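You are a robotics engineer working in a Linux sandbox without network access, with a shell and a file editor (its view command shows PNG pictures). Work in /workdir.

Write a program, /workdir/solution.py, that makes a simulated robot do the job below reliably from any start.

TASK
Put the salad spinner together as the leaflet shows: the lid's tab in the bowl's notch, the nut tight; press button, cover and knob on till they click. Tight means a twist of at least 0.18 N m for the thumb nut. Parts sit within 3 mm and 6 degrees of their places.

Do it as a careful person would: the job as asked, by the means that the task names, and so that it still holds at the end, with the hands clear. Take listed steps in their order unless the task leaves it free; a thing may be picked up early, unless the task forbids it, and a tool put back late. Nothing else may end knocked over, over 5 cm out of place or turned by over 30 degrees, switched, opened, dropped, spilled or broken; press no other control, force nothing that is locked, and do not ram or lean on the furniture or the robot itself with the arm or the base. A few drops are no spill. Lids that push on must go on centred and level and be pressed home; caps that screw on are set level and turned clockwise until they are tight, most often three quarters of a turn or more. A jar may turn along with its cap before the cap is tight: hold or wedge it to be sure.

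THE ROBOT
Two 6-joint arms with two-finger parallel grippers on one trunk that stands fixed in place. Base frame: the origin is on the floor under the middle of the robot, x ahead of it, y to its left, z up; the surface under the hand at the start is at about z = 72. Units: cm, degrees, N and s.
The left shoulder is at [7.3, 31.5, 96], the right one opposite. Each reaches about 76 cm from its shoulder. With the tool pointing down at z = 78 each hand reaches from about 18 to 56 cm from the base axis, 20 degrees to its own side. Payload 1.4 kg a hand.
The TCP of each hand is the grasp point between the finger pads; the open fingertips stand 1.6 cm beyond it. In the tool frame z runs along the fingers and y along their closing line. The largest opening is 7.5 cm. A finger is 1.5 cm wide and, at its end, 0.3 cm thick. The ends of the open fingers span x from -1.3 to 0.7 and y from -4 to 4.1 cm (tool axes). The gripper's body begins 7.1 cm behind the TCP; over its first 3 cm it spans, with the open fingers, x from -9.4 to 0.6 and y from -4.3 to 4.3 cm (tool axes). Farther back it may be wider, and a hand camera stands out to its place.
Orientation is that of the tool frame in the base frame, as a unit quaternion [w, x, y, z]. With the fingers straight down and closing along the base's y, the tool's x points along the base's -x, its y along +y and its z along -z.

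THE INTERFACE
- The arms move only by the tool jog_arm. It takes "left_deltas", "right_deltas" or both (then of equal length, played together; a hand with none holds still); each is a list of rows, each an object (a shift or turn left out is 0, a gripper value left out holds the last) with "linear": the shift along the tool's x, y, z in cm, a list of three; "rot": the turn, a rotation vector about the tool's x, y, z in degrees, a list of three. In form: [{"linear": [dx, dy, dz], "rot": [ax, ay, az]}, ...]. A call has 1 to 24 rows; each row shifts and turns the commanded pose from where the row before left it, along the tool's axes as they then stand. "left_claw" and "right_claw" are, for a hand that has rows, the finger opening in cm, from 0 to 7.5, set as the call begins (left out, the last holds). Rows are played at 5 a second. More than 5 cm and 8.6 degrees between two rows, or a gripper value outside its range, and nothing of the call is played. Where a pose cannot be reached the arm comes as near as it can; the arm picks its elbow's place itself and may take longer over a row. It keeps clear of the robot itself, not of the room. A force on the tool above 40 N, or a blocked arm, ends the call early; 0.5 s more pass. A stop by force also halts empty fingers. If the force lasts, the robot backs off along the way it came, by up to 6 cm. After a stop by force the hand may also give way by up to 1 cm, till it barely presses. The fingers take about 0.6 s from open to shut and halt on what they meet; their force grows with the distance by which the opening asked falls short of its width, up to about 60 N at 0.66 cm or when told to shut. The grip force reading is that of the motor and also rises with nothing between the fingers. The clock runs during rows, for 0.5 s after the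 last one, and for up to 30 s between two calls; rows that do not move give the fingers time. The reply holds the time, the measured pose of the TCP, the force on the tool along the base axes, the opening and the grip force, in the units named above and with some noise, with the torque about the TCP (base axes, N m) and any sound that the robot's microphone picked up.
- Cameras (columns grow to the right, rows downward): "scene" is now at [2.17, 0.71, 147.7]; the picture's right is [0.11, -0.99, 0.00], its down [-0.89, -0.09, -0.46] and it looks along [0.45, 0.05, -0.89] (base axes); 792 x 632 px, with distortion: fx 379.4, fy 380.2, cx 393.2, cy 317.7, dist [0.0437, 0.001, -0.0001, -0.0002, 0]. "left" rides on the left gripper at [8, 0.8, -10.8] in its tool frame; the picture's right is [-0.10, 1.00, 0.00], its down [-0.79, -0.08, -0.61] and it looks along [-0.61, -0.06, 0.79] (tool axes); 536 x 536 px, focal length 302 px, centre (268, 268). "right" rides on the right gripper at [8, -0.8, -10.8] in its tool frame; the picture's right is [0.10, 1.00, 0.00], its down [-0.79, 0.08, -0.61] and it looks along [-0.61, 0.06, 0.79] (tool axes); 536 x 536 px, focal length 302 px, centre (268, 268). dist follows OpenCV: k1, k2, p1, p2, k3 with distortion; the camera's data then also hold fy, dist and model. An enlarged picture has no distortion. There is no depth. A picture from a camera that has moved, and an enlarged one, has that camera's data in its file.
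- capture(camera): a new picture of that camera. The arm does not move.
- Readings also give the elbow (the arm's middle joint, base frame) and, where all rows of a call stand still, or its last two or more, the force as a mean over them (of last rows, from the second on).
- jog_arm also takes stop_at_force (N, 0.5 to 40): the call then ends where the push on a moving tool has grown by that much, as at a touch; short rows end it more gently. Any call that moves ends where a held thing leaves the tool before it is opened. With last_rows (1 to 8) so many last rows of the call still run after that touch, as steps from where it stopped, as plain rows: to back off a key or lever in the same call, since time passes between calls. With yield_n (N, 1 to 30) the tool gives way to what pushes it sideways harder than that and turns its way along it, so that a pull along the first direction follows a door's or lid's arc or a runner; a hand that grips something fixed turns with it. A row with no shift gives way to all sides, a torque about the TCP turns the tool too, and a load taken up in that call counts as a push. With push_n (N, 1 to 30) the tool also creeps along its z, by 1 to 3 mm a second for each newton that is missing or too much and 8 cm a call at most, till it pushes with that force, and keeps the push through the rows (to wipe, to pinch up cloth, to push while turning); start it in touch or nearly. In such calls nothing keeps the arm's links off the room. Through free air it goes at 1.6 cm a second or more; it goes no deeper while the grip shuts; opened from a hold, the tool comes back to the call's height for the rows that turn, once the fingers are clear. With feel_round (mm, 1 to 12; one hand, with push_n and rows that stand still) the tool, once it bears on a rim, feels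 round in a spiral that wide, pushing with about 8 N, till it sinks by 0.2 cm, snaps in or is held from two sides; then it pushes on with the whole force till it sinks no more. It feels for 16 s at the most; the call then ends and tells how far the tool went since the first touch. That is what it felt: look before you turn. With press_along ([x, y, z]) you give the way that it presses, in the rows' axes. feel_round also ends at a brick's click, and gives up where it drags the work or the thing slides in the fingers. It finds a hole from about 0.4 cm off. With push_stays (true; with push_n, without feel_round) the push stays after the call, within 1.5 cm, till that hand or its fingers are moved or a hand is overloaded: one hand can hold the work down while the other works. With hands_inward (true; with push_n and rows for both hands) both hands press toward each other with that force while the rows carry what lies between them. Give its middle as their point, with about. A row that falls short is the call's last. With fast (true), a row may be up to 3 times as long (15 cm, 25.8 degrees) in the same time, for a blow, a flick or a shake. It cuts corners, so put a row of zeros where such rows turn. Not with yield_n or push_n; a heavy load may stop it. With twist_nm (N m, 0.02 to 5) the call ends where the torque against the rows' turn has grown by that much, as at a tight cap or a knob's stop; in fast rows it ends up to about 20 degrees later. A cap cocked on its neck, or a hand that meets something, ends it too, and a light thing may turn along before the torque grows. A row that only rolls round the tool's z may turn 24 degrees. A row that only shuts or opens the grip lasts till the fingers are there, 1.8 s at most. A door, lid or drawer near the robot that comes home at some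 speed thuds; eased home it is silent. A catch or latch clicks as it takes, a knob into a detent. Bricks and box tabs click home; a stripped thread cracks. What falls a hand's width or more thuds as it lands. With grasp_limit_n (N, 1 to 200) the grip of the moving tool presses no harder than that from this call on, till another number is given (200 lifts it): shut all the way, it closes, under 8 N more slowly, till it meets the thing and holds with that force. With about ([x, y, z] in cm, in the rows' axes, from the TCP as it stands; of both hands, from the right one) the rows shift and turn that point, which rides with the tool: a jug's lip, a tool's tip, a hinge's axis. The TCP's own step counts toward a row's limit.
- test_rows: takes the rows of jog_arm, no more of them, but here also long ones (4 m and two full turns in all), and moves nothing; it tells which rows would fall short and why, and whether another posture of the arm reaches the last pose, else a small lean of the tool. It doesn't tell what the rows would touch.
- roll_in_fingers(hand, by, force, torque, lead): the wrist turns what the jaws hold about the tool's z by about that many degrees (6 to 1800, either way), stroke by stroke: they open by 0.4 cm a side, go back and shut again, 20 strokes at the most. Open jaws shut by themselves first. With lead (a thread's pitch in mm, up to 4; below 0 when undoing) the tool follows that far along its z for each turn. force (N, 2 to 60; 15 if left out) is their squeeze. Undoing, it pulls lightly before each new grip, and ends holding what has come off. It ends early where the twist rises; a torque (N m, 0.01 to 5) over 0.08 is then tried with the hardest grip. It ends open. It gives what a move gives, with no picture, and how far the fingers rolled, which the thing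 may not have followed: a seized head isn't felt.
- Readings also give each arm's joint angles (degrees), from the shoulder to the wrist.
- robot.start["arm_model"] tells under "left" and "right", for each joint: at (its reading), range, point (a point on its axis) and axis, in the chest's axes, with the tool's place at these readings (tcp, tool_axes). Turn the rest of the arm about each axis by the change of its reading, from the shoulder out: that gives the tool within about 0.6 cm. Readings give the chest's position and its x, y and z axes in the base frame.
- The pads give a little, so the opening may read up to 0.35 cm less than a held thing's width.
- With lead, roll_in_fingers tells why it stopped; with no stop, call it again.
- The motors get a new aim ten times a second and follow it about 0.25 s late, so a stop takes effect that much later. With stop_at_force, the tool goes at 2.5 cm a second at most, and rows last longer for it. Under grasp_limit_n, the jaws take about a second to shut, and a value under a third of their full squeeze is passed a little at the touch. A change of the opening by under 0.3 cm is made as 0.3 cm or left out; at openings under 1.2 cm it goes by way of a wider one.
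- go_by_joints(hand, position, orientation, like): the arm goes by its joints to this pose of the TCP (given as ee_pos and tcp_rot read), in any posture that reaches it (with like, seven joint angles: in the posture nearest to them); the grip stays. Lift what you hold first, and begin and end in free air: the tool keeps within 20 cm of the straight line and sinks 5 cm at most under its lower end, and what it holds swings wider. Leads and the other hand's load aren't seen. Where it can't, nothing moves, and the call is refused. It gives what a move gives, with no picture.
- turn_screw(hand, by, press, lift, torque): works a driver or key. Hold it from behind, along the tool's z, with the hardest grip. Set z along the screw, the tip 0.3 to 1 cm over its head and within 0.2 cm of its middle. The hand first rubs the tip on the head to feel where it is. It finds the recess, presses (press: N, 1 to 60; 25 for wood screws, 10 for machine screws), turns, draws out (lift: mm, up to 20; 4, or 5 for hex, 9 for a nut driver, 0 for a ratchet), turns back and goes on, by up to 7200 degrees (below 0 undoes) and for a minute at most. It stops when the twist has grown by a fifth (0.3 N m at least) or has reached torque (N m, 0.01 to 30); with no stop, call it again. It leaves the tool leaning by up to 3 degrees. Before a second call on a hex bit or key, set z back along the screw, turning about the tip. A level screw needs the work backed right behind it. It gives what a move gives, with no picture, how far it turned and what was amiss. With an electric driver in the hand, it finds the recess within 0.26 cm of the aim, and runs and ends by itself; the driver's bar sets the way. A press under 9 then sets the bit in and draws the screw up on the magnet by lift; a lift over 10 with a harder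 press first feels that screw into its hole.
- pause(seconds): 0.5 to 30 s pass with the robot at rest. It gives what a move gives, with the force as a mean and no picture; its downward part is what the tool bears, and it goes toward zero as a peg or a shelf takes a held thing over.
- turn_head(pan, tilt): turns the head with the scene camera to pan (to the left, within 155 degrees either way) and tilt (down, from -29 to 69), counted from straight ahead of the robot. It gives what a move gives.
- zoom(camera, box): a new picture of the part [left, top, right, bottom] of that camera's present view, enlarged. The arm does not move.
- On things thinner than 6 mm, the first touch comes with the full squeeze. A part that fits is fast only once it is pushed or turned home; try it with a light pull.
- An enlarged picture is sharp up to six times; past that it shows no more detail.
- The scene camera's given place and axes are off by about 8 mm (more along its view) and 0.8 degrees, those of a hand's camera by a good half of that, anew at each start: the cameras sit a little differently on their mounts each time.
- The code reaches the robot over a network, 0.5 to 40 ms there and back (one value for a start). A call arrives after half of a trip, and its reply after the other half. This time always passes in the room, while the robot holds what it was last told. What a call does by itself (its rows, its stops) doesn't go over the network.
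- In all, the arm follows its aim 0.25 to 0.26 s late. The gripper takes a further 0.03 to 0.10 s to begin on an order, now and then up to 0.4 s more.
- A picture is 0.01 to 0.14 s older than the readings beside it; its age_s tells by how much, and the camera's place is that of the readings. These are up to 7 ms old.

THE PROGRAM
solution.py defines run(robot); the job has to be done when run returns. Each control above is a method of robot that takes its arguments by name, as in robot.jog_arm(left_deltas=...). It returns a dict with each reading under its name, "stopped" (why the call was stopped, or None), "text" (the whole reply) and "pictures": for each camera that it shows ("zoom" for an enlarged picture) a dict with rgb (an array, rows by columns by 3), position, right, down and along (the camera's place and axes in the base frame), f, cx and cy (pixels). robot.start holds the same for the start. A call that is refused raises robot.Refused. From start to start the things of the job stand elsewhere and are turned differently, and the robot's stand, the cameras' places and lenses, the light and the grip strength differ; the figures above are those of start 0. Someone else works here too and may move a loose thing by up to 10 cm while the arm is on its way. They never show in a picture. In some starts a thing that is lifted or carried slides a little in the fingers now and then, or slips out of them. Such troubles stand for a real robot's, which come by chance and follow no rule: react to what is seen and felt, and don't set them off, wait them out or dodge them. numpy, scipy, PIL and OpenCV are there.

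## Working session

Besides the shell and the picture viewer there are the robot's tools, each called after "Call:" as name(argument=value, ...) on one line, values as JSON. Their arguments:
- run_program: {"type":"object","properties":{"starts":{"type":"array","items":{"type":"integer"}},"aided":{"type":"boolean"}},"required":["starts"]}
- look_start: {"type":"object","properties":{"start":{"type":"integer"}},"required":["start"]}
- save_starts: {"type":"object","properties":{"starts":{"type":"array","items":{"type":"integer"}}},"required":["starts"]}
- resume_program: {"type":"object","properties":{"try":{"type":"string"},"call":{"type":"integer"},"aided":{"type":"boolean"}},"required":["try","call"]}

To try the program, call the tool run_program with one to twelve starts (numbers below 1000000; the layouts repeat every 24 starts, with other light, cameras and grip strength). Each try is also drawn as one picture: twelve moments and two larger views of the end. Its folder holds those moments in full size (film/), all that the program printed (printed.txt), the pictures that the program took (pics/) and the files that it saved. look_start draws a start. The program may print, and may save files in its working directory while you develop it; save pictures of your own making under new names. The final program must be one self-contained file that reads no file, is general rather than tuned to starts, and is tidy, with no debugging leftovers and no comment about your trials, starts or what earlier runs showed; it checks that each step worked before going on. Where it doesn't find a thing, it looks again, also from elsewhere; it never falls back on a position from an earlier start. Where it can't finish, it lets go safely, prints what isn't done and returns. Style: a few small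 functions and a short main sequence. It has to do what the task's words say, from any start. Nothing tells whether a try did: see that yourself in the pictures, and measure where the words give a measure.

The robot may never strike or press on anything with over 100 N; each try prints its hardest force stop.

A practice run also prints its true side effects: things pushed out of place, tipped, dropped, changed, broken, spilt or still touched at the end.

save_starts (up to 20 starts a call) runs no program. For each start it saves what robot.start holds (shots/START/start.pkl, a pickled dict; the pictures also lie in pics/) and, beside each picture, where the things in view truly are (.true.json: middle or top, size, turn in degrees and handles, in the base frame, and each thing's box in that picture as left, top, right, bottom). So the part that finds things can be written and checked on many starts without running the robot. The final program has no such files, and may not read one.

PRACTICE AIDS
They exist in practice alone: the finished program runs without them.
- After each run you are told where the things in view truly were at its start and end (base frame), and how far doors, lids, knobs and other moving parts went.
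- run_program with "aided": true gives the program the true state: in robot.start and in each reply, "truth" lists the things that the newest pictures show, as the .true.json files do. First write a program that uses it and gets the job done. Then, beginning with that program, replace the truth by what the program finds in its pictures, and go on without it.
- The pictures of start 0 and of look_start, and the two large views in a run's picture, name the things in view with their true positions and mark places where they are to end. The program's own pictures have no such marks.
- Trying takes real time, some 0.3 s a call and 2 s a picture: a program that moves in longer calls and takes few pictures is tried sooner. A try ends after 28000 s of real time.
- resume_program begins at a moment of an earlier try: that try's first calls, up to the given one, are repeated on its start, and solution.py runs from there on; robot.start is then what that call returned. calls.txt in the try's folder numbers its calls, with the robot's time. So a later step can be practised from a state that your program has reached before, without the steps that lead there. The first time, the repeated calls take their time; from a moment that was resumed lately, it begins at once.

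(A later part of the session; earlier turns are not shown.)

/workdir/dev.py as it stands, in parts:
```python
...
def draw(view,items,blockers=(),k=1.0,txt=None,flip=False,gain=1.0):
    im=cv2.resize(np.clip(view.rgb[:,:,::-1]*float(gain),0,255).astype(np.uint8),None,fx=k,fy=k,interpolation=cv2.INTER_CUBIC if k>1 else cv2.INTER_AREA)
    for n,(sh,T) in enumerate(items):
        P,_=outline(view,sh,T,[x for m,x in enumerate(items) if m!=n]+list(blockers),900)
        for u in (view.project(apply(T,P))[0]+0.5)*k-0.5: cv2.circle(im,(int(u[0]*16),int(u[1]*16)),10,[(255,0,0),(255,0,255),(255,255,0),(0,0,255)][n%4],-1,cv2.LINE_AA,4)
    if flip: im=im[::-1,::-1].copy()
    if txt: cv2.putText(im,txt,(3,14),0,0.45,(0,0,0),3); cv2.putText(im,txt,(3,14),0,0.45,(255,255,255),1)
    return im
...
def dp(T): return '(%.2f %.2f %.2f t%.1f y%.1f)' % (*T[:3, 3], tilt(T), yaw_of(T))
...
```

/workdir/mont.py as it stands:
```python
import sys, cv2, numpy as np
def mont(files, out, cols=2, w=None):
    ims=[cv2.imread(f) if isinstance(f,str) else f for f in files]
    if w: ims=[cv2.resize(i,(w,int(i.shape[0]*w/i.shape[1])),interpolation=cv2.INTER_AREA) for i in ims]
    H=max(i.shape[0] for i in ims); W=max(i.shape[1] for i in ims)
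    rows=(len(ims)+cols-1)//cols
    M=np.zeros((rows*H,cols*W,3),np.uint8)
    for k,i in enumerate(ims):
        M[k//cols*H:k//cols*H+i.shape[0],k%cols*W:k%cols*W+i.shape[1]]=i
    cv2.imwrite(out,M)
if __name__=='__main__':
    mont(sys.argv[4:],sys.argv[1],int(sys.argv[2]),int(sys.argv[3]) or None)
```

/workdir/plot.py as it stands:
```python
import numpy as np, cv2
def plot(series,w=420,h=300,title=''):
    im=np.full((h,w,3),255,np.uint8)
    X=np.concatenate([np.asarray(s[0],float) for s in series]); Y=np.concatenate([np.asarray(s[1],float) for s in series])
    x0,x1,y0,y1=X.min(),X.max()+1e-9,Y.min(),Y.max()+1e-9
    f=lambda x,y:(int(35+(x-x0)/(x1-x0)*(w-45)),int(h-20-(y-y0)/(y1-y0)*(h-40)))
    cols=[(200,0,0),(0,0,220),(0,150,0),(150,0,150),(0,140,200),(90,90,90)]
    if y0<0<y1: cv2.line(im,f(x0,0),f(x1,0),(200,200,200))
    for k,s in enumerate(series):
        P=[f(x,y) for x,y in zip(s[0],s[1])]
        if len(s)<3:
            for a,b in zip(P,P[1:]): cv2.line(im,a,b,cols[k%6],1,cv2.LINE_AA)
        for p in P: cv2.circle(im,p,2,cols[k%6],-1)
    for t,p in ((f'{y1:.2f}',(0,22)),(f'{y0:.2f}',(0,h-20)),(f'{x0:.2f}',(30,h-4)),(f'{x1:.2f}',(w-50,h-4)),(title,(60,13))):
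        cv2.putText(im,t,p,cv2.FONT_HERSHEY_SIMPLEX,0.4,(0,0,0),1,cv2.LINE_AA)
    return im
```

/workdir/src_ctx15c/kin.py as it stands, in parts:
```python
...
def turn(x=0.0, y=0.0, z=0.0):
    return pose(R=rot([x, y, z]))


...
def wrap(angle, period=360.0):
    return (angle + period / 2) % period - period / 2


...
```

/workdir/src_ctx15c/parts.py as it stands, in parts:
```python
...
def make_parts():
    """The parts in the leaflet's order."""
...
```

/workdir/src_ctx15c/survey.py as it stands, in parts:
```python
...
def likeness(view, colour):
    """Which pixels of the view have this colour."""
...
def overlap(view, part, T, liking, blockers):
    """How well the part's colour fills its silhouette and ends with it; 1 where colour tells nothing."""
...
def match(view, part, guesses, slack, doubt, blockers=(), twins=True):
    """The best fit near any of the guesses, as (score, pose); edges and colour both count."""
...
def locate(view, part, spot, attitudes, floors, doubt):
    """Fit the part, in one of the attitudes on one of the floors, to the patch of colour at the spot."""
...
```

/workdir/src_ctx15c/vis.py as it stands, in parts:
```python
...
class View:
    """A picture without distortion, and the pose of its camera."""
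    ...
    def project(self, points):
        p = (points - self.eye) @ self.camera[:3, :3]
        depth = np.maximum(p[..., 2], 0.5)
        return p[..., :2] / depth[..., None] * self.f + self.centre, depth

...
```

View /workdir/v/b.png

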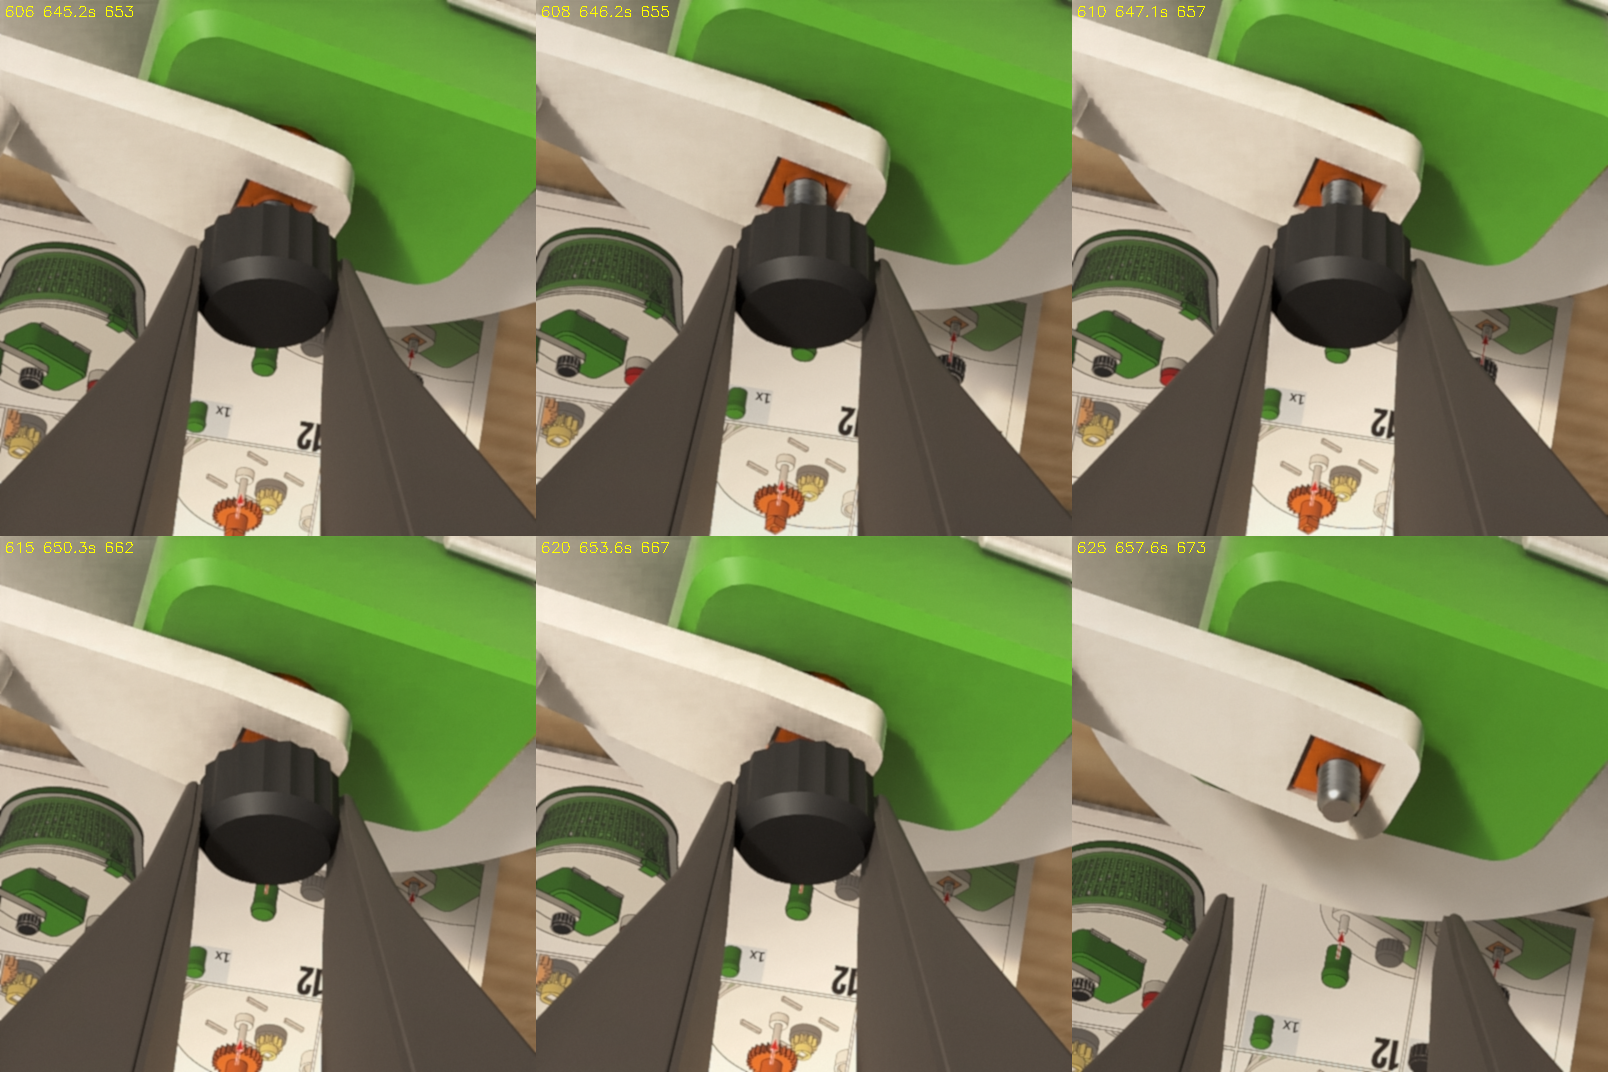

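View /workdir/v/a.png

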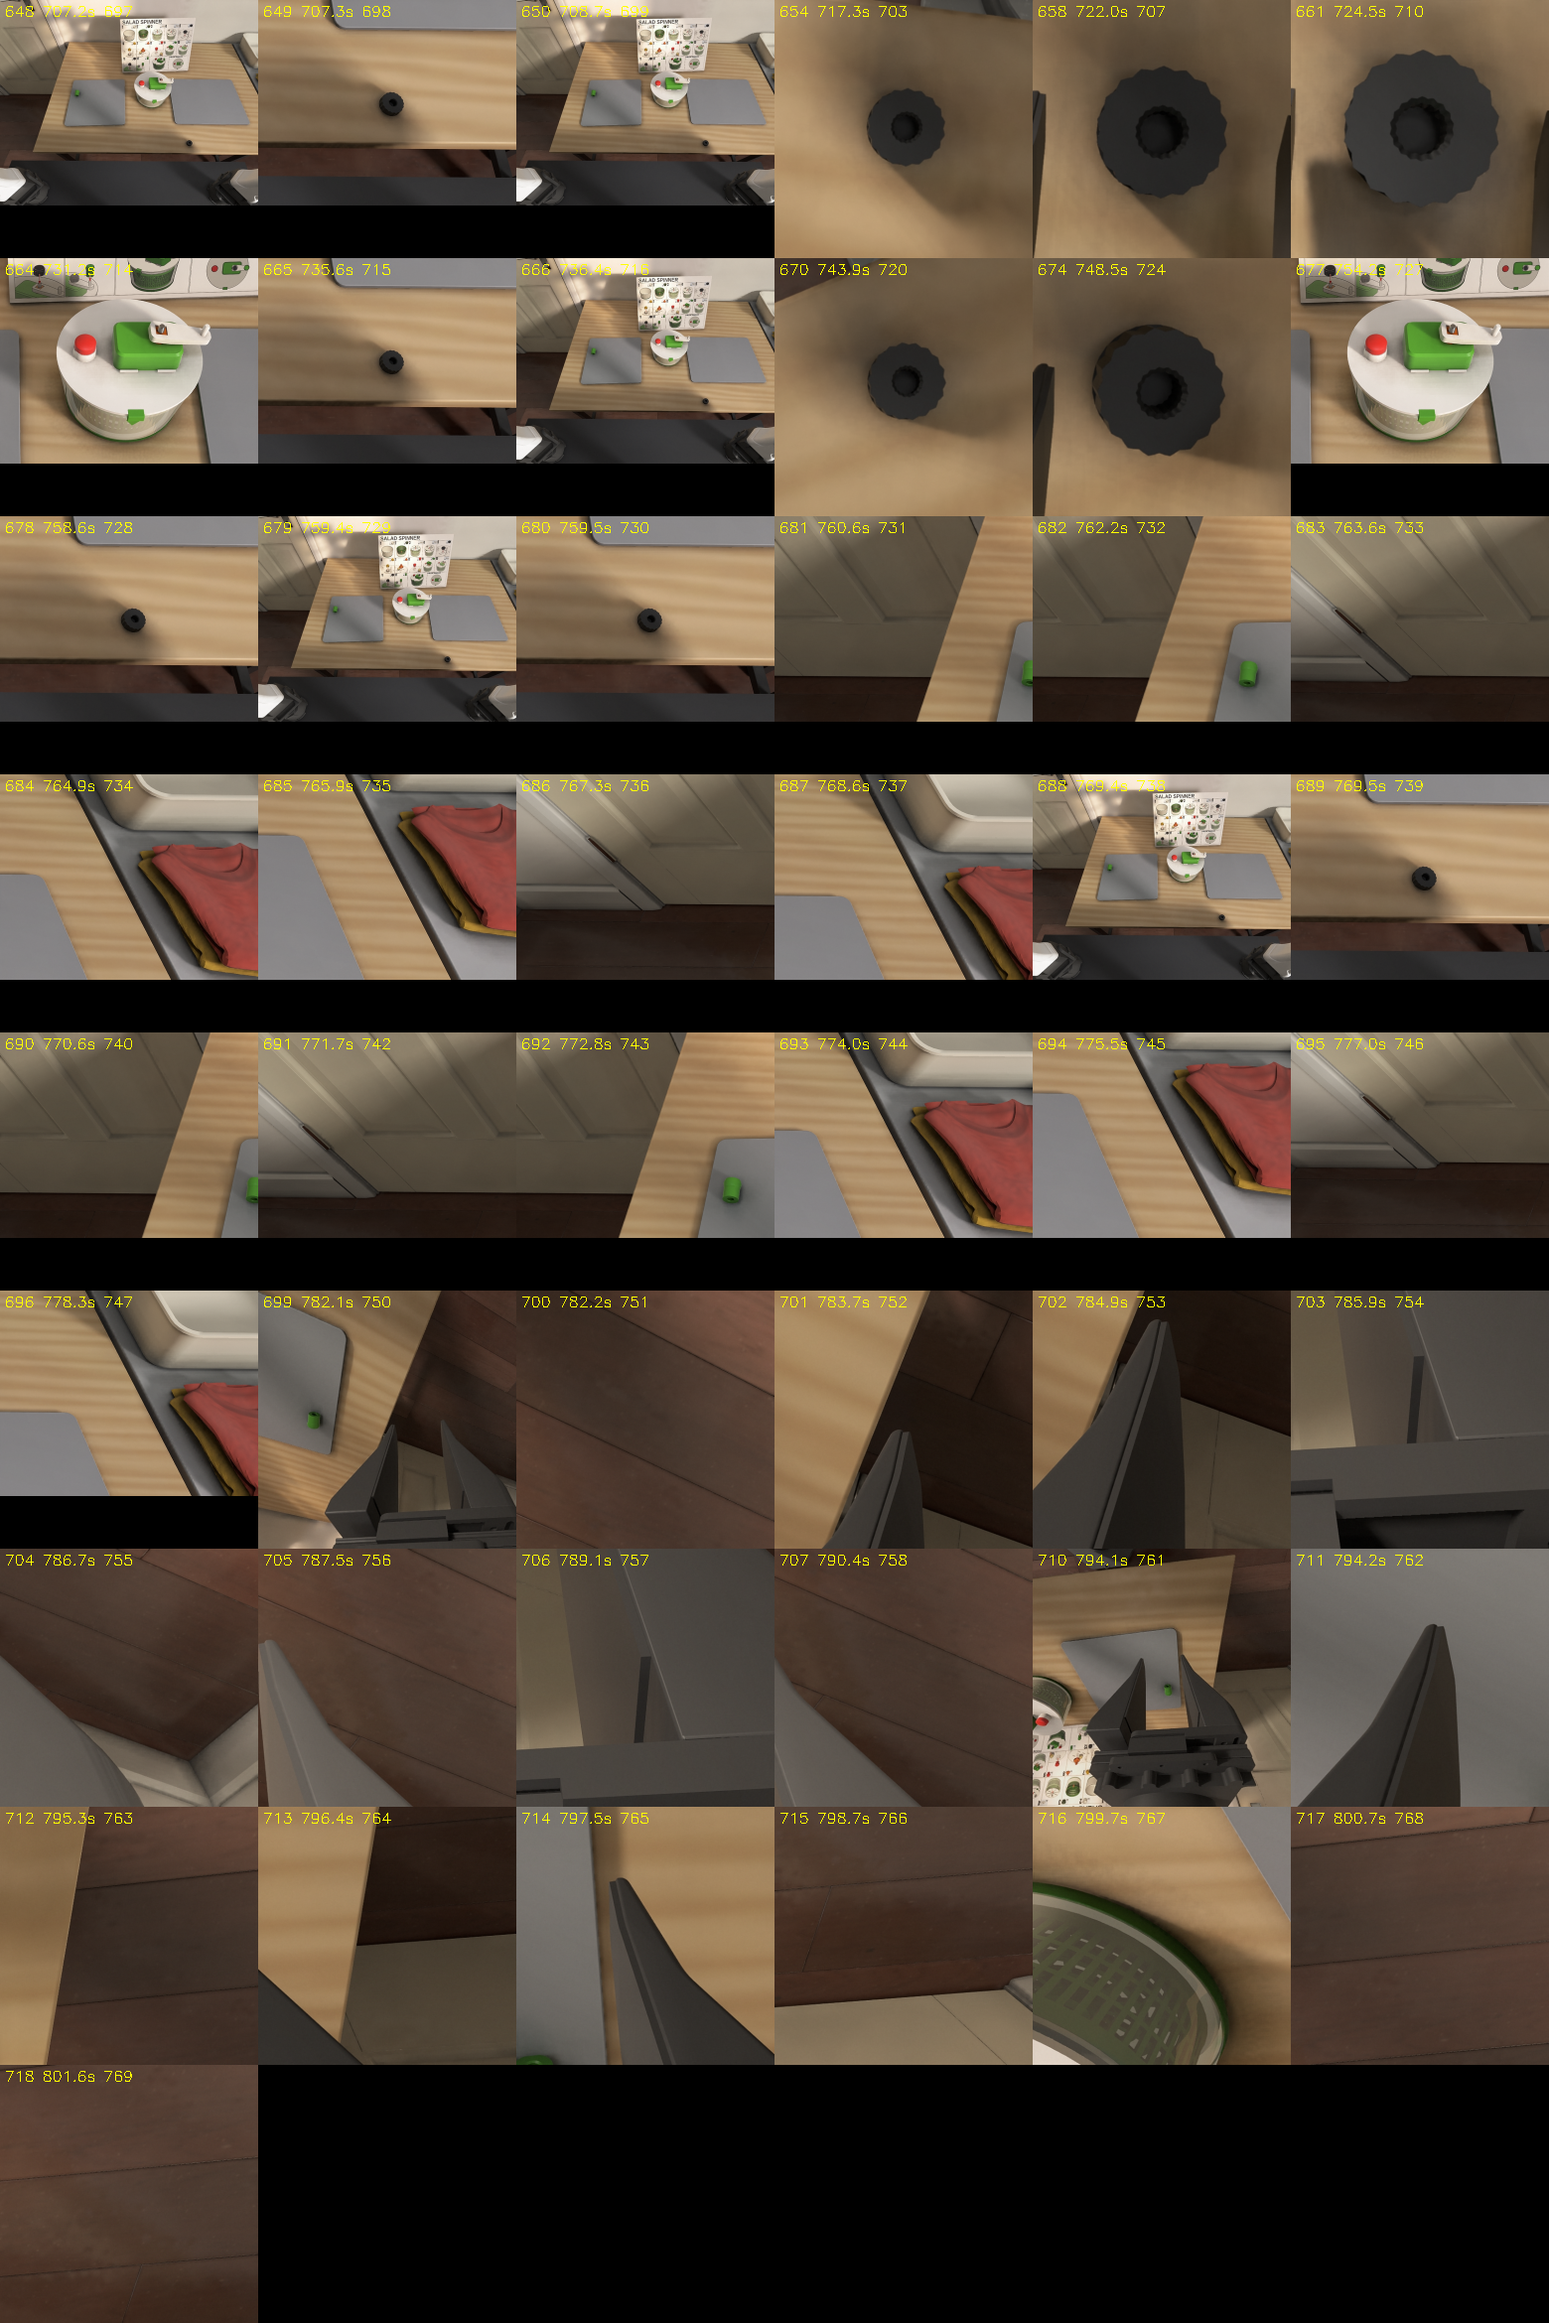

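```bash
cd /workdir && sed -n 117,440p solution.py
```

```text
# ---------------------------------------------------------------- shapes and edge fitting

class Shape:
    """Solids given as capped lofts (rings x points x 3, bottom up, anticlockwise), with their edges."""

    def __init__(self, *lofts):
        self.lofts = lofts
        ends, normals, triangles = [], [], []
        for loft in lofts:
            caps = loft[[0, -1]].mean(1, keepdims=True).repeat(loft.shape[1], axis=1)
            a = np.concatenate([caps[:1], loft, caps[1:]])
            b = np.roll(a, -1, axis=1)
            n = unit(np.cross(b[1:] - a[:-1], a[1:] - b[:-1]))
            ends += [np.stack([a[1:-1], b[1:-1]], 2), np.stack([a[1:-2], a[2:-1]], 2)]
            normals += [np.stack([n[:-1], n[1:]], 2), np.stack([np.roll(n, 1, axis=1), n], 2)[1:-1]]
            triangles += [np.stack([a[1:-1], b[1:-1], b[2:]], 2), np.stack([a[:-2], b[1:-1], a[1:-1]], 2)]
        self.ends = np.concatenate([e.reshape(-1, 2, 3) for e in ends])
        self.normals = np.concatenate([n.reshape(-1, 2, 3) for n in normals])
        self.triangles = np.concatenate([t.reshape(-1, 3, 3) for t in triangles])
        self.sharp = (self.normals[:, 0] * self.normals[:, 1]).sum(1) < 0.82
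        self.points = np.concatenate([loft.reshape(-1, 3) for loft in lofts])
        self.middle = (self.points.min(0) + self.points.max(0)) / 2
        self.radius = np.linalg.norm(self.points - self.middle, axis=1).max()


def loft(*rings, at=(0, 0)):
    """Rings are pairs of a flat outline and its height."""
    return np.array([np.c_[np.add(outline, at), np.full(len(outline), z)] for outline, z in rings])


def circle(radius, n=40):
    a = np.arange(n) * 2 * np.pi / n
    return np.reshape(radius, (-1, 1)) * np.c_[np.cos(a), np.sin(a)]


def lathe(*profile, at=(0, 0), n=40):
    return loft(*[(circle(r, n), z) for r, z in profile], at=at)


def prism(outline, bottom, top, at=(0, 0)):
    return loft((outline, bottom), (outline, top), at=at)


def oblong(length, width, corner=0.0):
    signs = np.array([[1, 1], [-1, 1], [-1, -1], [1, -1]])
    centres = signs * [length / 2 - corner, width / 2 - corner]
    if not corner:
        return centres
    arcs = circle(corner, 24)
    return np.concatenate([c + np.roll(arcs, -6 * k, axis=0)[:7] for k, c in enumerate(centres)])


def cog(teeth, flank, phase=0.0):
    """Outline of a gear; the flank lists (radius, half width) from root to tip."""
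    half = [(r, np.arcsin(w / r)) for r, w in flank]
    tooth = np.array([(r, -a) for r, a in half] + half[::-1])
    a = (np.arange(teeth)[:, None] * 2 * np.pi / teeth + tooth[:, 1] + np.radians(phase)).ravel()
    return np.tile(tooth[:, 0], teeth)[:, None] * np.c_[np.cos(a), np.sin(a)]


class View:
    """A picture without distortion, and the pose of its camera."""

    def __init__(self, picture, camera=None):
        self.rgb = np.ascontiguousarray(picture['rgb'])
        self.f, self.centre = picture['f'], np.array([picture['cx'], picture['cy']]) - 0.5
        self.size = np.array(self.rgb.shape[1::-1])
        self.camera = camera_pose(picture) if camera is None else camera
        self.eye = self.camera[:3, 3]
        self.smooth = cv2.GaussianBlur(self.rgb.astype(np.float32), (0, 0), 0.8)

    def moved(self, T):
        self.camera = T @ self.camera
        self.eye = self.camera[:3, 3]
        return self

    def without_detail(self):
        plain = copy.copy(self)
        plain.smooth = cv2.GaussianBlur(cv2.medianBlur(self.rgb, 15).astype(np.float32), (0, 0), 0.8)
        return plain

    def project(self, points):
        p = (points - self.eye) @ self.camera[:3, :3]
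        depth = np.maximum(p[..., 2], 0.5)
        return p[..., :2] / depth[..., None] * self.f + self.centre, depth

    def seen_at(self, point, z):
        """Where the line of sight to the point comes to this height."""
        ray = unit(point - self.eye)
        return self.eye + ray * (z - self.eye[2]) / min(ray[2], -0.02)

    def sample(self, pixels):
        xy = pixels.astype(np.float32)
        return cv2.remap(self.smooth, xy[..., 0], xy[..., 1], cv2.INTER_LINEAR, borderMode=cv2.BORDER_REPLICATE)


def camera_pose(picture):
    axes = np.array([picture['right'], picture['down'], picture['along']], float).T
    return pose(picture['position'], Rotation.from_matrix(axes).as_matrix())


def cross2(a, b):
    return a[..., 0] * b[..., 1] - a[..., 1] * b[..., 0]


def hidden(view, points, triangles):
    """Which points lie behind any of the triangles."""
    uv, depth = view.project(points)
    corners, depths = view.project(triangles)
    area = cross2(corners[:, 1] - corners[:, 0], corners[:, 2] - corners[:, 0])
    corners, depths, area = corners[area < -1e-6], depths[area < -1e-6], area[area < -1e-6]
    low, high = corners.min(1), corners.max(1)
    u, v = uv[:, :1], uv[:, 1:]
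    i, j = np.nonzero((u >= low[:, 0]) & (u <= high[:, 0]) & (v >= low[:, 1]) & (v <= high[:, 1]))
    d = corners[j] - uv[i, None]
    share = cross2(d[:, [1, 2, 0]], d[:, [2, 0, 1]]) / area[j, None]
    covered = (share >= 0).all(1) & ((share / depths[j]).sum(1) * (depth[i] - 0.02) > 1)
    return np.bincount(i[covered], minlength=len(points)) > 0


def outline(view, shape, T, blockers=(), count=700):
    """Points of the shape's creases and contours that the view shows, and their directions."""
    eye = apply(inv(T), view.eye)
    facing = (shape.normals * (eye - shape.ends[:, :1])).sum(2) > 0
    edges = np.nonzero((facing[:, 0] != facing[:, 1]) | (shape.sharp & facing.any(1)))[0]
    uv = view.project(apply(T, shape.ends[edges]))[0]
    near = ((uv.max(1) > 0) & (uv.min(1) < view.size)).all(1)
    length = np.minimum(np.linalg.norm(uv[:, 1] - uv[:, 0], axis=1), 400) * near + 1e-9
    total = np.cumsum(length)
    steps = np.arange(0.5, count) * total[-1] / count
    k = np.searchsorted(total, steps)
    edges, share = edges[k], (total[k] - steps) / length[k]
    along = shape.ends[edges, 1] - shape.ends[edges, 0]
    points = shape.ends[edges, 0] + along * share[:, None]
    lifted = apply(T, points + 0.012 * unit(shape.normals[edges].sum(1)))
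    uv = view.project(lifted)[0]
    seen = ((uv > 3) & (uv < view.size - 4)).all(1)
    for body, place in [*blockers, (shape, T)]:
        seen[seen] = ~hidden(view, lifted[seen], apply(place, body.triangles))
    return points[seen], unit(along[seen])


def edge_offsets(view, points, along, reach):
    """For each point: the edge's normal in the picture, the way to the likeliest edge, its clarity."""
    uv = view.project(points)[0]
    tangent = unit(view.project(points + 0.01 * along)[0] - uv)
    normal = tangent[:, ::-1] * [1, -1]
    step = max(0.7, reach / 10)
    way = np.arange(-int(2.5 * reach / step) - 3, int(2.5 * reach / step) + 4) * step
    line = uv[:, None] + way[:, None] * normal[:, None]
    sides = [view.sample(line + k * (1.5 + step) * tangent[:, None]) for k in (-1, 0, 1)]
    colour = sum(sides) / 3
    rise = np.linalg.norm(colour[:, 2:] - colour[:, :-2], axis=2) / (2 * step) ** 0.6
    slant = np.linalg.norm(sides[2] - sides[0], axis=2)[:, 2:-2] / (2 * step) ** 0.6
    before, peak, after = rise[:, :-2], rise[:, 1:-1], rise[:, 2:]
    contrast = np.maximum(peak - 0.4 * slant, 0) / (1.2 + 0.012 * colour[:, 2:-2].mean(2))
    clarity = contrast ** 2 / (contrast ** 2 + 1) * ((peak > before) & (peak >= after))
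    way = way[2:-2] + 0.5 * step * (after - before) / np.maximum(2 * peak - before - after, 1e-6)
    best = np.argmax(clarity * np.exp(-0.5 * (way / reach) ** 2), axis=1)
    rows = np.arange(len(uv))
    return normal, np.where(clarity[rows, best] > 0, way[rows, best], 0), clarity[rows, best]


def pixel_slopes(view, points, normal, pivot):
    """How far the points move along their normals for a shift, and a turn about the pivot."""
    p = (points - view.eye) @ view.camera[:3, :3]
    g = np.c_[normal, -(normal * p[:, :2]).sum(1) / p[:, 2]] * (view.f / p[:, 2:]) @ view.camera[:3, :3].T
    return np.c_[g, np.cross(points - pivot, g) * np.radians(1)]


def fit(view, shape, T, blockers=(), reach=(12, 6, 3, 1.5), doubt=(1.0, 10.0), count=700):
    """Draw the pose onto the picture's edges. Gives the share of edges that match, and the pose.

    The doubt (cm and degrees, or one for each base axis) tells how far the first pose may be off."""
    stiffness = np.repeat(1 / np.square(doubt), 6 // len(doubt))
    gone, score = np.zeros(6), 0.0
    for span in reach:
        local, along = outline(view, shape, T, blockers, count)
        if len(local) < 12:
            return 0.0, T
        for _ in range(3):
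            points, pivot = apply(T, local), apply(T, shape.middle)
            normal, way, clarity = edge_offsets(view, points, along @ T[:3, :3].T, span)
            slopes, step = pixel_slopes(view, points, normal, pivot), np.zeros(6)
            for scale in (span, 0.6 * span, 0.35 * span):
                weight = clarity / (1 + ((way - slopes @ step) / scale) ** 2) ** 2 / (2 * span) ** 2
                step = np.linalg.solve(slopes.T @ (slopes * weight[:, None]) + np.diag(stiffness),
                                       slopes.T @ (weight * way) - stiffness * gone)
            T, gone = nudged(T, step, pivot), gone + step
        score = np.mean(clarity * np.exp(-0.5 * ((way - slopes @ step) / (0.6 * span)) ** 2))
    return float(score), T


def edge_maps(view, shrink, liking=None):
    """Clarity of edges in a shrunken picture, one spread map for each of eight directions."""
    small = cv2.resize(view.smooth, None, fx=1 / shrink, fy=1 / shrink, interpolation=cv2.INTER_AREA)
    gx, gy = cv2.Sobel(small, -1, 1, 0) / 4, cv2.Sobel(small, -1, 0, 1) / 4
    xx, yy, xy = (gx * gx).sum(2), (gy * gy).sum(2), (gx * gy).sum(2)
    clarity = (xx + yy) / (xx + yy + (3 + 0.08 * small.mean(2)) ** 2)
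    if liking is not None:
        clarity *= 0.5 + 0.5 * cv2.dilate(cv2.resize(liking.astype(np.float32), small.shape[1::-1]), np.ones((3, 3)))
    angle = np.arctan2(2 * xy, xx - yy)
    maps = [clarity * np.maximum(np.cos(angle - k * np.pi / 4), 0) ** 2 for k in range(8)]
    return np.array([cv2.GaussianBlur(cv2.dilate(m.astype(np.float32), np.ones((3, 3))), (0, 0), 1.0) for m in maps])


def search(view, shape, guesses, slack, liking=None, blockers=(), keep=5, doubt=(1.5, 15.0)):
    """Slide each guess up to slack (cm) across the picture, and fit the best. Gives (score, pose), best first."""
    depth = view.project(apply(guesses[0], shape.middle))[1]
    shrink = max(1.5, shape.radius * view.f / depth / 30)
    span = int(slack * view.f / depth / shrink) + 1
    maps = np.pad(edge_maps(view, shrink, liking), ((0, 0), (span, span + 2), (span, span + 2)))
    windows = np.lib.stride_tricks.sliding_window_view(maps, (2 * span + 1, 2 * span + 1), axis=(1, 2))
    found = []
    for T in guesses:
        local, along = outline(view, shape, T, blockers, 160)
        if len(local) < 10:
            continue
        points = apply(T, local)
        uv = view.project(points)[0]
        way = view.project(points + 0.01 * along @ T[:3, :3].T)[0] - uv
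        direction = np.round(np.arctan2(way[:, 0], -way[:, 1]) * 8 / np.pi).astype(int) % 8
        u, v = (uv / shrink).astype(int).T
        scores = windows[direction, v, u].mean(0)
        down, right = np.array(np.unravel_index(scores.argmax(), scores.shape)) - span
        found.append((scores.max(), pose(view.camera[:3, :2] @ [right, down] * shrink * depth / view.f) @ T))
    found.sort(key=first, reverse=True)
    reach = np.geomspace(2.5 * shrink, 1.8, 4)
    fits = [fit(view, shape, T, blockers, reach, doubt, 350) for T in [T for _, T in found[:keep]] + guesses[:1]]
    return sorted(fits, key=first, reverse=True)


# ---------------------------------------------------------------- models of the hand and the parts

TIP = np.array([0.2, 0, 1.44])
FINGER = np.array([[[-8.5, 0.18, -7.0], [0.82, 0.18, -7.0], [0.82, 3.0, -7.0], [-8.5, 2.6, -7.0]],
                   [[-4.5, 0.18, -3.0], [0.82, 0.18, -3.5], [0.82, 1.43, -3.5], [-4.5, 1.06, -3.0]],
                   [[-1.59, 0.0, 0.3], [0.79, 0.0, -1.45], [0.79, 0.61, -1.45], [-1.59, 0.35, 0.3]],
                   [[-0.48, 0.0, 1.43], [0.57, 0.0, 1.44], [0.57, 0.27, 1.44], [-0.48, 0.27, 1.43]]])


def fingertips(opening):
    """The ends of both fingers in the tool frame, as the hand camera sees them."""
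    one = FINGER[1:] + [0, opening / 2, 0]
    shape = Shape(one, one[:, ::-1] * [1, -1, 1])
    root = (shape.ends[:, :, 2] < -2.9).all(1)
    shape.normals[root], shape.sharp[root] = 0, False
    return shape


class Hand(Shape):
    """Fingers and body of a hand, for what they hide."""

    def __init__(self, opening, margin):
        one = FINGER + [0, opening / 2, 0] + margin * np.array([[-1, -1, 1], [1, -1, 1], [1, 1, 1], [-1, 1, 1]])
        super().__init__(one, one[:, ::-1] * [1, -1, 1], prism(oblong(10, 9), -26, -7.1, at=(-4.4, 0)))


def crank_outline():
    arc = circle(0.7, 24)
    half = np.concatenate([[5.9, 0.27] + arc[:7], [[1.4, 1.4]], [-0.7, 0.7] + arc[6:13]])
    return np.concatenate([half, half[::-1] * [1, -1]])


def mouth(outline, z, at=(0, 0)):
    """The mouth of a hole in a top face at this height, or at height 0 in the underside."""
    return prism(outline, *((z - 0.2, z) if z else (0, 0.2)), at=at)


AXLE, BOSS, PIN = (3.456, 0), (-6.0, 0), (5.5, 0)
SHAFT = [lathe((0.77, 0), (0.77, 2.45), (0.62, 2.6)), prism(oblong(0.79, 0.79), 2.6, 4.0)]
SHAPES = {
    'bowl': Shape(
        lathe((8.03, 0), (8.03, 0.37), (9.49, 9.93), (7.6, 1.8), (7.1, 0.9), (6.2, 0.45), (0.01, 0.4), n=72),
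        lathe((1.4, 0.55), (1.4, 1.05)), lathe((0.5, 1.05), (0.5, 2.35), (0.1, 2.75), n=24),
        np.array([[[-0.9, y, 8.85], [0, y, 7.1], [0.9, y, 8.85]] for y in (-9.57, -9.6)])),
    'basket': Shape(
        lathe((7.06, 0), (8.25, 6.52), (8.45, 6.52), (8.45, 7.39), (7.99, 7.39), (7.99, 6.52), (6.7, 1.8), (6.3, 0.9),
              (5.5, 0.3), (0.01, 0.1), n=72),
        lathe((1.3, 0.3), (1.3, 1.08)), mouth(circle(0.56), 1.08)),
    'drive plate': Shape(
        lathe((8.45, -0.3), (8.45, 0), n=72), *SHAFT,
        *[apply(turn(z=45 * k), prism(oblong(6.58, 0.16), 0, 0.13, at=(4.49, 0))) for k in range(8)]),
    'lid': Shape(
        lathe((9.7, -0.4), (9.7, 0), n=72), prism(circle(1.22), -0.2, 0), lathe((0.9, 0), (0.9, 0.85), at=AXLE),
        lathe((0.38, 0.85), (0.38, 5.38), (0.29, 5.48), at=AXLE, n=24),
        lathe((1.5, 0), (1.5, 1.4), at=BOSS), mouth(circle(1.2), 1.4, BOSS),
        *[prism(oblong(2.36, 0.2), 0, 0.32, at=(x, y)) for x in (-0.4, 4.23) for y in (-3.11, 3.11)],
        prism(oblong(2.0, 1.15), -0.8, 0, at=(0, -9.5))),
    'bush': Shape(
        lathe((1.03, 0), (1.15, 0.12), (1.15, 0.6)), lathe((1.6, 0.6), (1.6, 1.4)),
        mouth(circle(0.853), 1.4), mouth(circle(0.853), 0)),
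    'small gear': Shape(
        prism(cog(12, [(0.88, 0.155), (1.12, 0.125), (1.323, 0.054)]), 0, 0.9), lathe((0.88, 0.9), (0.88, 1.7)),
        mouth(oblong(0.886, 0.886), 1.7), mouth(oblong(0.886, 0.886), 0)),
    'large gear': Shape(
        prism(cog(24, [(1.997, 0.154), (2.25, 0.124), (2.443, 0.053)], 7.5), 0, 0.9), lathe((1.02, 0.9), (1.02, 2.6)),
        prism(oblong(1.4, 1.4), 2.6, 3.5), mouth(circle(0.443, 24), 3.5), mouth(circle(0.443, 24), 0)),
    'button': Shape(
        lathe((0.85, 0), (1.0, 0.15), (1.0, 1.42)), lathe((1.4, 1.42), (1.4, 2.31), (0.7, 2.48), (0.01, 2.5))),
    'cover': Shape(
        loft((oblong(8.7, 5.8, 1.13), 0), (oblong(8.7, 5.8, 1.13), 2.9), (oblong(8.1, 5.2, 0.83), 3.2)),
        mouth(circle(1.12), 3.2, (1.41, 0)), mouth(oblong(8.2, 5.3, 0.88), 0)),
    'crank': Shape(
        prism(crank_outline(), 0, 0.9), mouth(oblong(1.5, 1.5), 0.9), mouth(oblong(1.5, 1.5), 0),
        lathe((0.4, 0.9), (0.4, 2.48), (0.28, 2.6), at=PIN, n=24)),
    'nut': Shape(
        lathe((1.31, 0), (1.31, 1.2), (1.11, 1.5)), mouth(circle(0.45, 24), 0)),
    'knob': Shape(
        lathe((1.09, 0), (1.09, 1.8), (1.245, 2.6), (1.095, 3.1), (0.57, 3.3)), mouth(circle(0.55, 24), 0)),
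}


TABLE, BOARD, THREAD = 72.0, 72.8, 0.75
# Windows of hue, saturation and brightness (as a multiple of the picture's median).
COLOURS = {'white': ((-99, 199), (-1, 55), (1.12, 9)), 'black': ((-99, 199), (-1, 100), (0, 0.58)),
           'green': ((35, 68), (100, 999), (0.3, 9)), 'yellow': ((17.5, 30), (165, 999), (0.4, 9)),
           'orange': ((7, 16.5), (172, 999), (0.5, 9)), 'red': ((-8, 6), (140, 999), (0.4, 9))}
SPOKES = {'drive plate': 8, 'small gear': 12, 'large gear': 24}
# Turns after which a part looks nearly, but not quite, the same.
TWINS = {'drive plate': (0, 45), 'lid': (0, -8, 8), 'small gear': (0, 30, 60), 'large gear': range(0, 90, 15),
         'cover': (0, 180)}
# Tilts from which the squat parts right themselves when let go.
SWAY = {'bush': 36, 'small gear': 38, 'large gear': 42, 'crank': 70, 'nut': 36}
```

```bash
cd /workdir && cat dev.py; cat ed.py; cat build.py
```

```text
import pickle,sys,glob,json,time,os
_src=lambda *n:exec(compile(''.join(open(f'/workdir/src/{k}.py').read() for k in n),'src','exec'),globals())
_src('kin','vis')
from mont import mont
from plot import plot
np.set_printoptions(precision=2,suppress=True,linewidth=200)
def draw(view,items,blockers=(),k=1.0,txt=None,flip=False,gain=1.0):
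    im=cv2.resize(np.clip(view.rgb[:,:,::-1]*float(gain),0,255).astype(np.uint8),None,fx=k,fy=k,interpolation=cv2.INTER_CUBIC if k>1 else cv2.INTER_AREA)
    for n,(sh,T) in enumerate(items):
        P,_=outline(view,sh,T,[x for m,x in enumerate(items) if m!=n]+list(blockers),900)
        for u in (view.project(apply(T,P))[0]+0.5)*k-0.5: cv2.circle(im,(int(u[0]*16),int(u[1]*16)),10,[(255,0,0),(255,0,255),(255,255,0),(0,0,255)][n%4],-1,cv2.LINE_AA,4)
    if flip: im=im[::-1,::-1].copy()
    if txt: cv2.putText(im,txt,(3,14),0,0.45,(0,0,0),3); cv2.putText(im,txt,(3,14),0,0.45,(255,255,255),1)
    return im
def surveys(): return {int(f.split('start')[1].split('/')[0]):pickle.load(open(f,'rb')) for f in sorted(glob.glob('/workdir/runs/01[012]_start*/log.pkl'))}

NAMES={'bowl':'spinner bowl','basket':'spinner basket','drive plate':'drive plate','lid':'spinner lid','bush':'bearing bush','small gear':'small gear','large gear':'large gear','button':'brake button','cover':'gear cover','crank':'crank arm','nut':'thumb nut','knob':'crank knob'}
ORI={'crank':(-2.6,0,-1.3),'lid':(0,0.2,-2.25),'drive plate':(0,0,-1.55)}
def true_poses(n,t):
    o=pose(ORI.get(n,(0,0,-t['size'][2]/2))); y=t.get('yaw',-90)
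    if not t.get('tilt'): return [pose(t['centre'])@turn(z=y)@o]
    out=[]
    for a in range(0,360,15):
        R=turn(z=a)@turn(y=t['tilt']); b=np.arange(0,360,2.0)
        e=[abs(wrap(np.degrees(np.arctan2(*(R@turn(z=k))[1::-1,0]))-y)) for k in b]
        out.append(pose(t['centre'])@R@turn(z=b[np.argmin(e)])@o)
    return out
def load_run(run):
    """views of a run: dict call -> (View, record)"""
    d=glob.glob(f'/workdir/runs/{run}*')[0]; calls=[int(l.split()[0]) for l in open(d+'/calls.txt') if l.split()[-1]=='zoom']
    pics=sorted(glob.glob(d+'/pics/*_zoom.png'),key=lambda f:int(f.split('/')[-1].split('_')[0])); m=dict(zip(calls[::-1],pics[::-1]))
    recs={r['call']:r for r in pickle.load(open(d+'/views.pkl','rb'))}
    def get(call):
        r=recs[call]; return View(dict(rgb=cv2.imread(m[call])[:,:,::-1],f=r['f'],cx=r['centre'][0]+0.5,cy=r['centre'][1]+0.5),r['camera']),r
    return recs,get
def state(run,name): return pickle.load(open(glob.glob(f'/workdir/runs/{run}*/ck_{name}.pkl')[0],'rb'))
def dp(T): return '(%.2f %.2f %.2f t%.1f y%.1f)' % (*T[:3, 3], tilt(T), yaw_of(T))
_src('models','parts','survey','arm','plan')
def edit(p,*pairs):
    p='/workdir/src/'+p+'.py'; s=open(p).read()
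    for a,b in pairs:
        assert s.count(a)==1,(a,s.count(a))
        s=s.replace(a,b)
    open(p,'w').write(s)
"""python build.py [final] [level=N] [stop=NAME] [resume=RUN/ck_x.pkl] [exp=FILE]"""
import sys,re,base64,pickle,glob
opt=dict(a.split('=') if '=' in a else (a,1) for a in sys.argv[1:])
text=''.join(open(f'/workdir/src/{k}.py').read() for k in ('kin','vis','models','parts','survey','arm','plan','scene','job'))
if 'final' in opt:
    text=''.join(l for l in text.splitlines(True) if not re.match(r'\s*dbg(_\w+)?\(',l))
    assert 'dbg' not in text
else:
    res=None
    if 'resume' in opt:
        run,name=opt['resume'].split('/'); f=glob.glob(f'/workdir/runs/{run}*/ck_{name}.pkl')[0]; raw=open(f,'rb').read(); res=base64.b64encode(raw).decode()
        print('resume try',f.split('/')[-2],'call',pickle.loads(raw)['calls'])
    if 'exp' in opt: text+='\n\n'+open(f'/workdir/src/{opt["exp"]}.py').read()
    text+='\n\nRESUME_VALUE = %r\n'%res+open('/workdir/src/debug.py').read().replace('LEVEL_VALUE',str(opt.get('level',1))).replace('STOP_VALUE',repr(opt.get('stop')))
compile(text,'solution','exec'); open('/workdir/solution.py','w').write(text)
```

```bash
cd /workdir && cat > an90.py <<'E'
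from dev import *
d='runs/077_start230/pics/'
def V(n):
    j=json.load(open(d+f'{n}_zoom.json')); j['rgb']=cv2.imread(d+f'{n}_zoom.png')[:,:,::-1]; return View(j)
parts=make_parts(); nut=parts['nut']
if __name__=='__main__':
  ims=[]
  for n in (703,707,710,720,724):
    v=V(n); spot=v.eye+v.camera[:3,:3]@np.r_[(v.size/2-v.centre)/v.f,1]*10
    s,T=locate(v,nut,spot,[turn(y=180)],[72.4],(3,8))
    sc,T2=match(v,nut,[T],0.8,(0.4,8))
    print(n,round(s,2),dp(T),round(sc,2),dp(T2),v.f,v.project(T[:3,3])[1], overlap(v,nut,T2,likeness(v,'black'),[]))
    ims.append(draw(v,[(nut.shape,T2)],gain=2,txt=f'{n} {sc:.2f}'))
  # profile
  v=V(710); g=v.rgb.astype(float); m=((g[...,0]-g[...,2])<12).astype(np.uint8)
  m=cv2.morphologyEx(m,cv2.MORPH_OPEN,np.ones((3,3))); cs=cv2.findContours(m,cv2.RETR_EXTERNAL,cv2.CHAIN_APPROX_NONE)[0]; c=max(cs,key=cv2.contourArea)[:,0]
  ce=c.mean(0); r=np.linalg.norm(c-ce,axis=1); a=np.degrees(np.arctan2(*(c-ce).T[::-1])); o=np.argsort(a)
  F=[abs((r*np.exp(1j*np.radians(a)*k)).mean())*2 for k in range(1,40)]; print(np.round(F,1)); print(r.mean(),r.min(),r.max())
  k=16; ph=np.angle((r*np.exp(1j*np.radians(a)*k)).mean()); u=wrap(a-np.degrees(ph)/k,360/k)
  print([ (round(b,1),round(r[abs(u-b)<0.7].mean(),1)) for b in np.arange(-11,11.1,1.4)])
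  mont(ims,'v/a.png',3)
E
python an90.py
```

```text
703 0.65 (27.19 -28.56 73.10 t178.9 y169.4) 0.66 (27.19 -28.56 73.10 t178.9 y173.4) 1217.0 19.95093157843549 1.0
707 0.48 (27.18 -28.61 73.10 t179.5 y40.7) 0.49 (27.18 -28.61 73.08 t179.5 y33.8) 1634.9 15.999267358952803 1.0
710 0.3 (27.11 -28.66 73.12 t179.0 y-52.6) 0.31 (27.12 -28.66 73.09 t178.9 y-34.8) 1703.8 14.086331809828428 0.77466046277666
720 0.64 (27.18 -28.60 73.16 t178.2 y128.4) 0.64 (27.18 -28.60 73.17 t178.2 y131.9) 1217.0 19.916002168341848 1.0
724 0.48 (27.31 -28.77 73.27 t179.5 y59.4) 0.48 (27.31 -28.77 73.27 t179.5 y74.9) 1686.0 16.620826282010515 1.0
[ 0.   0.4  1.2  8.   1.6  1.3  0.9  2.1  0.7  2.5  0.6  1.1  0.3 12.8  1.3  1.8  0.7  8.6  1.3  1.4  1.7  9.4  2.5  2.1  0.3  1.1  1.5  0.9  1.1  1.7  1.9  1.4  2.6  2.2  0.9  0.9  2.7  2.4  0.6]
157.81988973891936 151.97356899988912 163.07341241693862
[(np.float64(-11.0), np.float64(157.8)), (np.float64(-9.6), np.float64(158.0)), (np.float64(-8.2), np.float64(158.0)), (np.float64(-6.8), np.float64(158.0)), (np.float64(-5.4), np.float64(158.1)), (np.float64(-4.0), np.float64(158.2)), (np.float64(-2.6), np.float64(158.1)), (np.float64(-1.2), np.float64(158.0)), (np.float64(0.2), np.float64(157.7)), (np.float64(1.6), np.float64(157.6)), (np.float64(3.0), np.float64(157.3)), (np.float64(4.4), np.float64(157.3)), (np.float64(5.8), np.float64(157.6)), (np.float64(7.2), np.float64(157.6)), (np.float64(8.6), np.float64(157.9)), (np.float64(10.0), np.float64(157.9))]
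```

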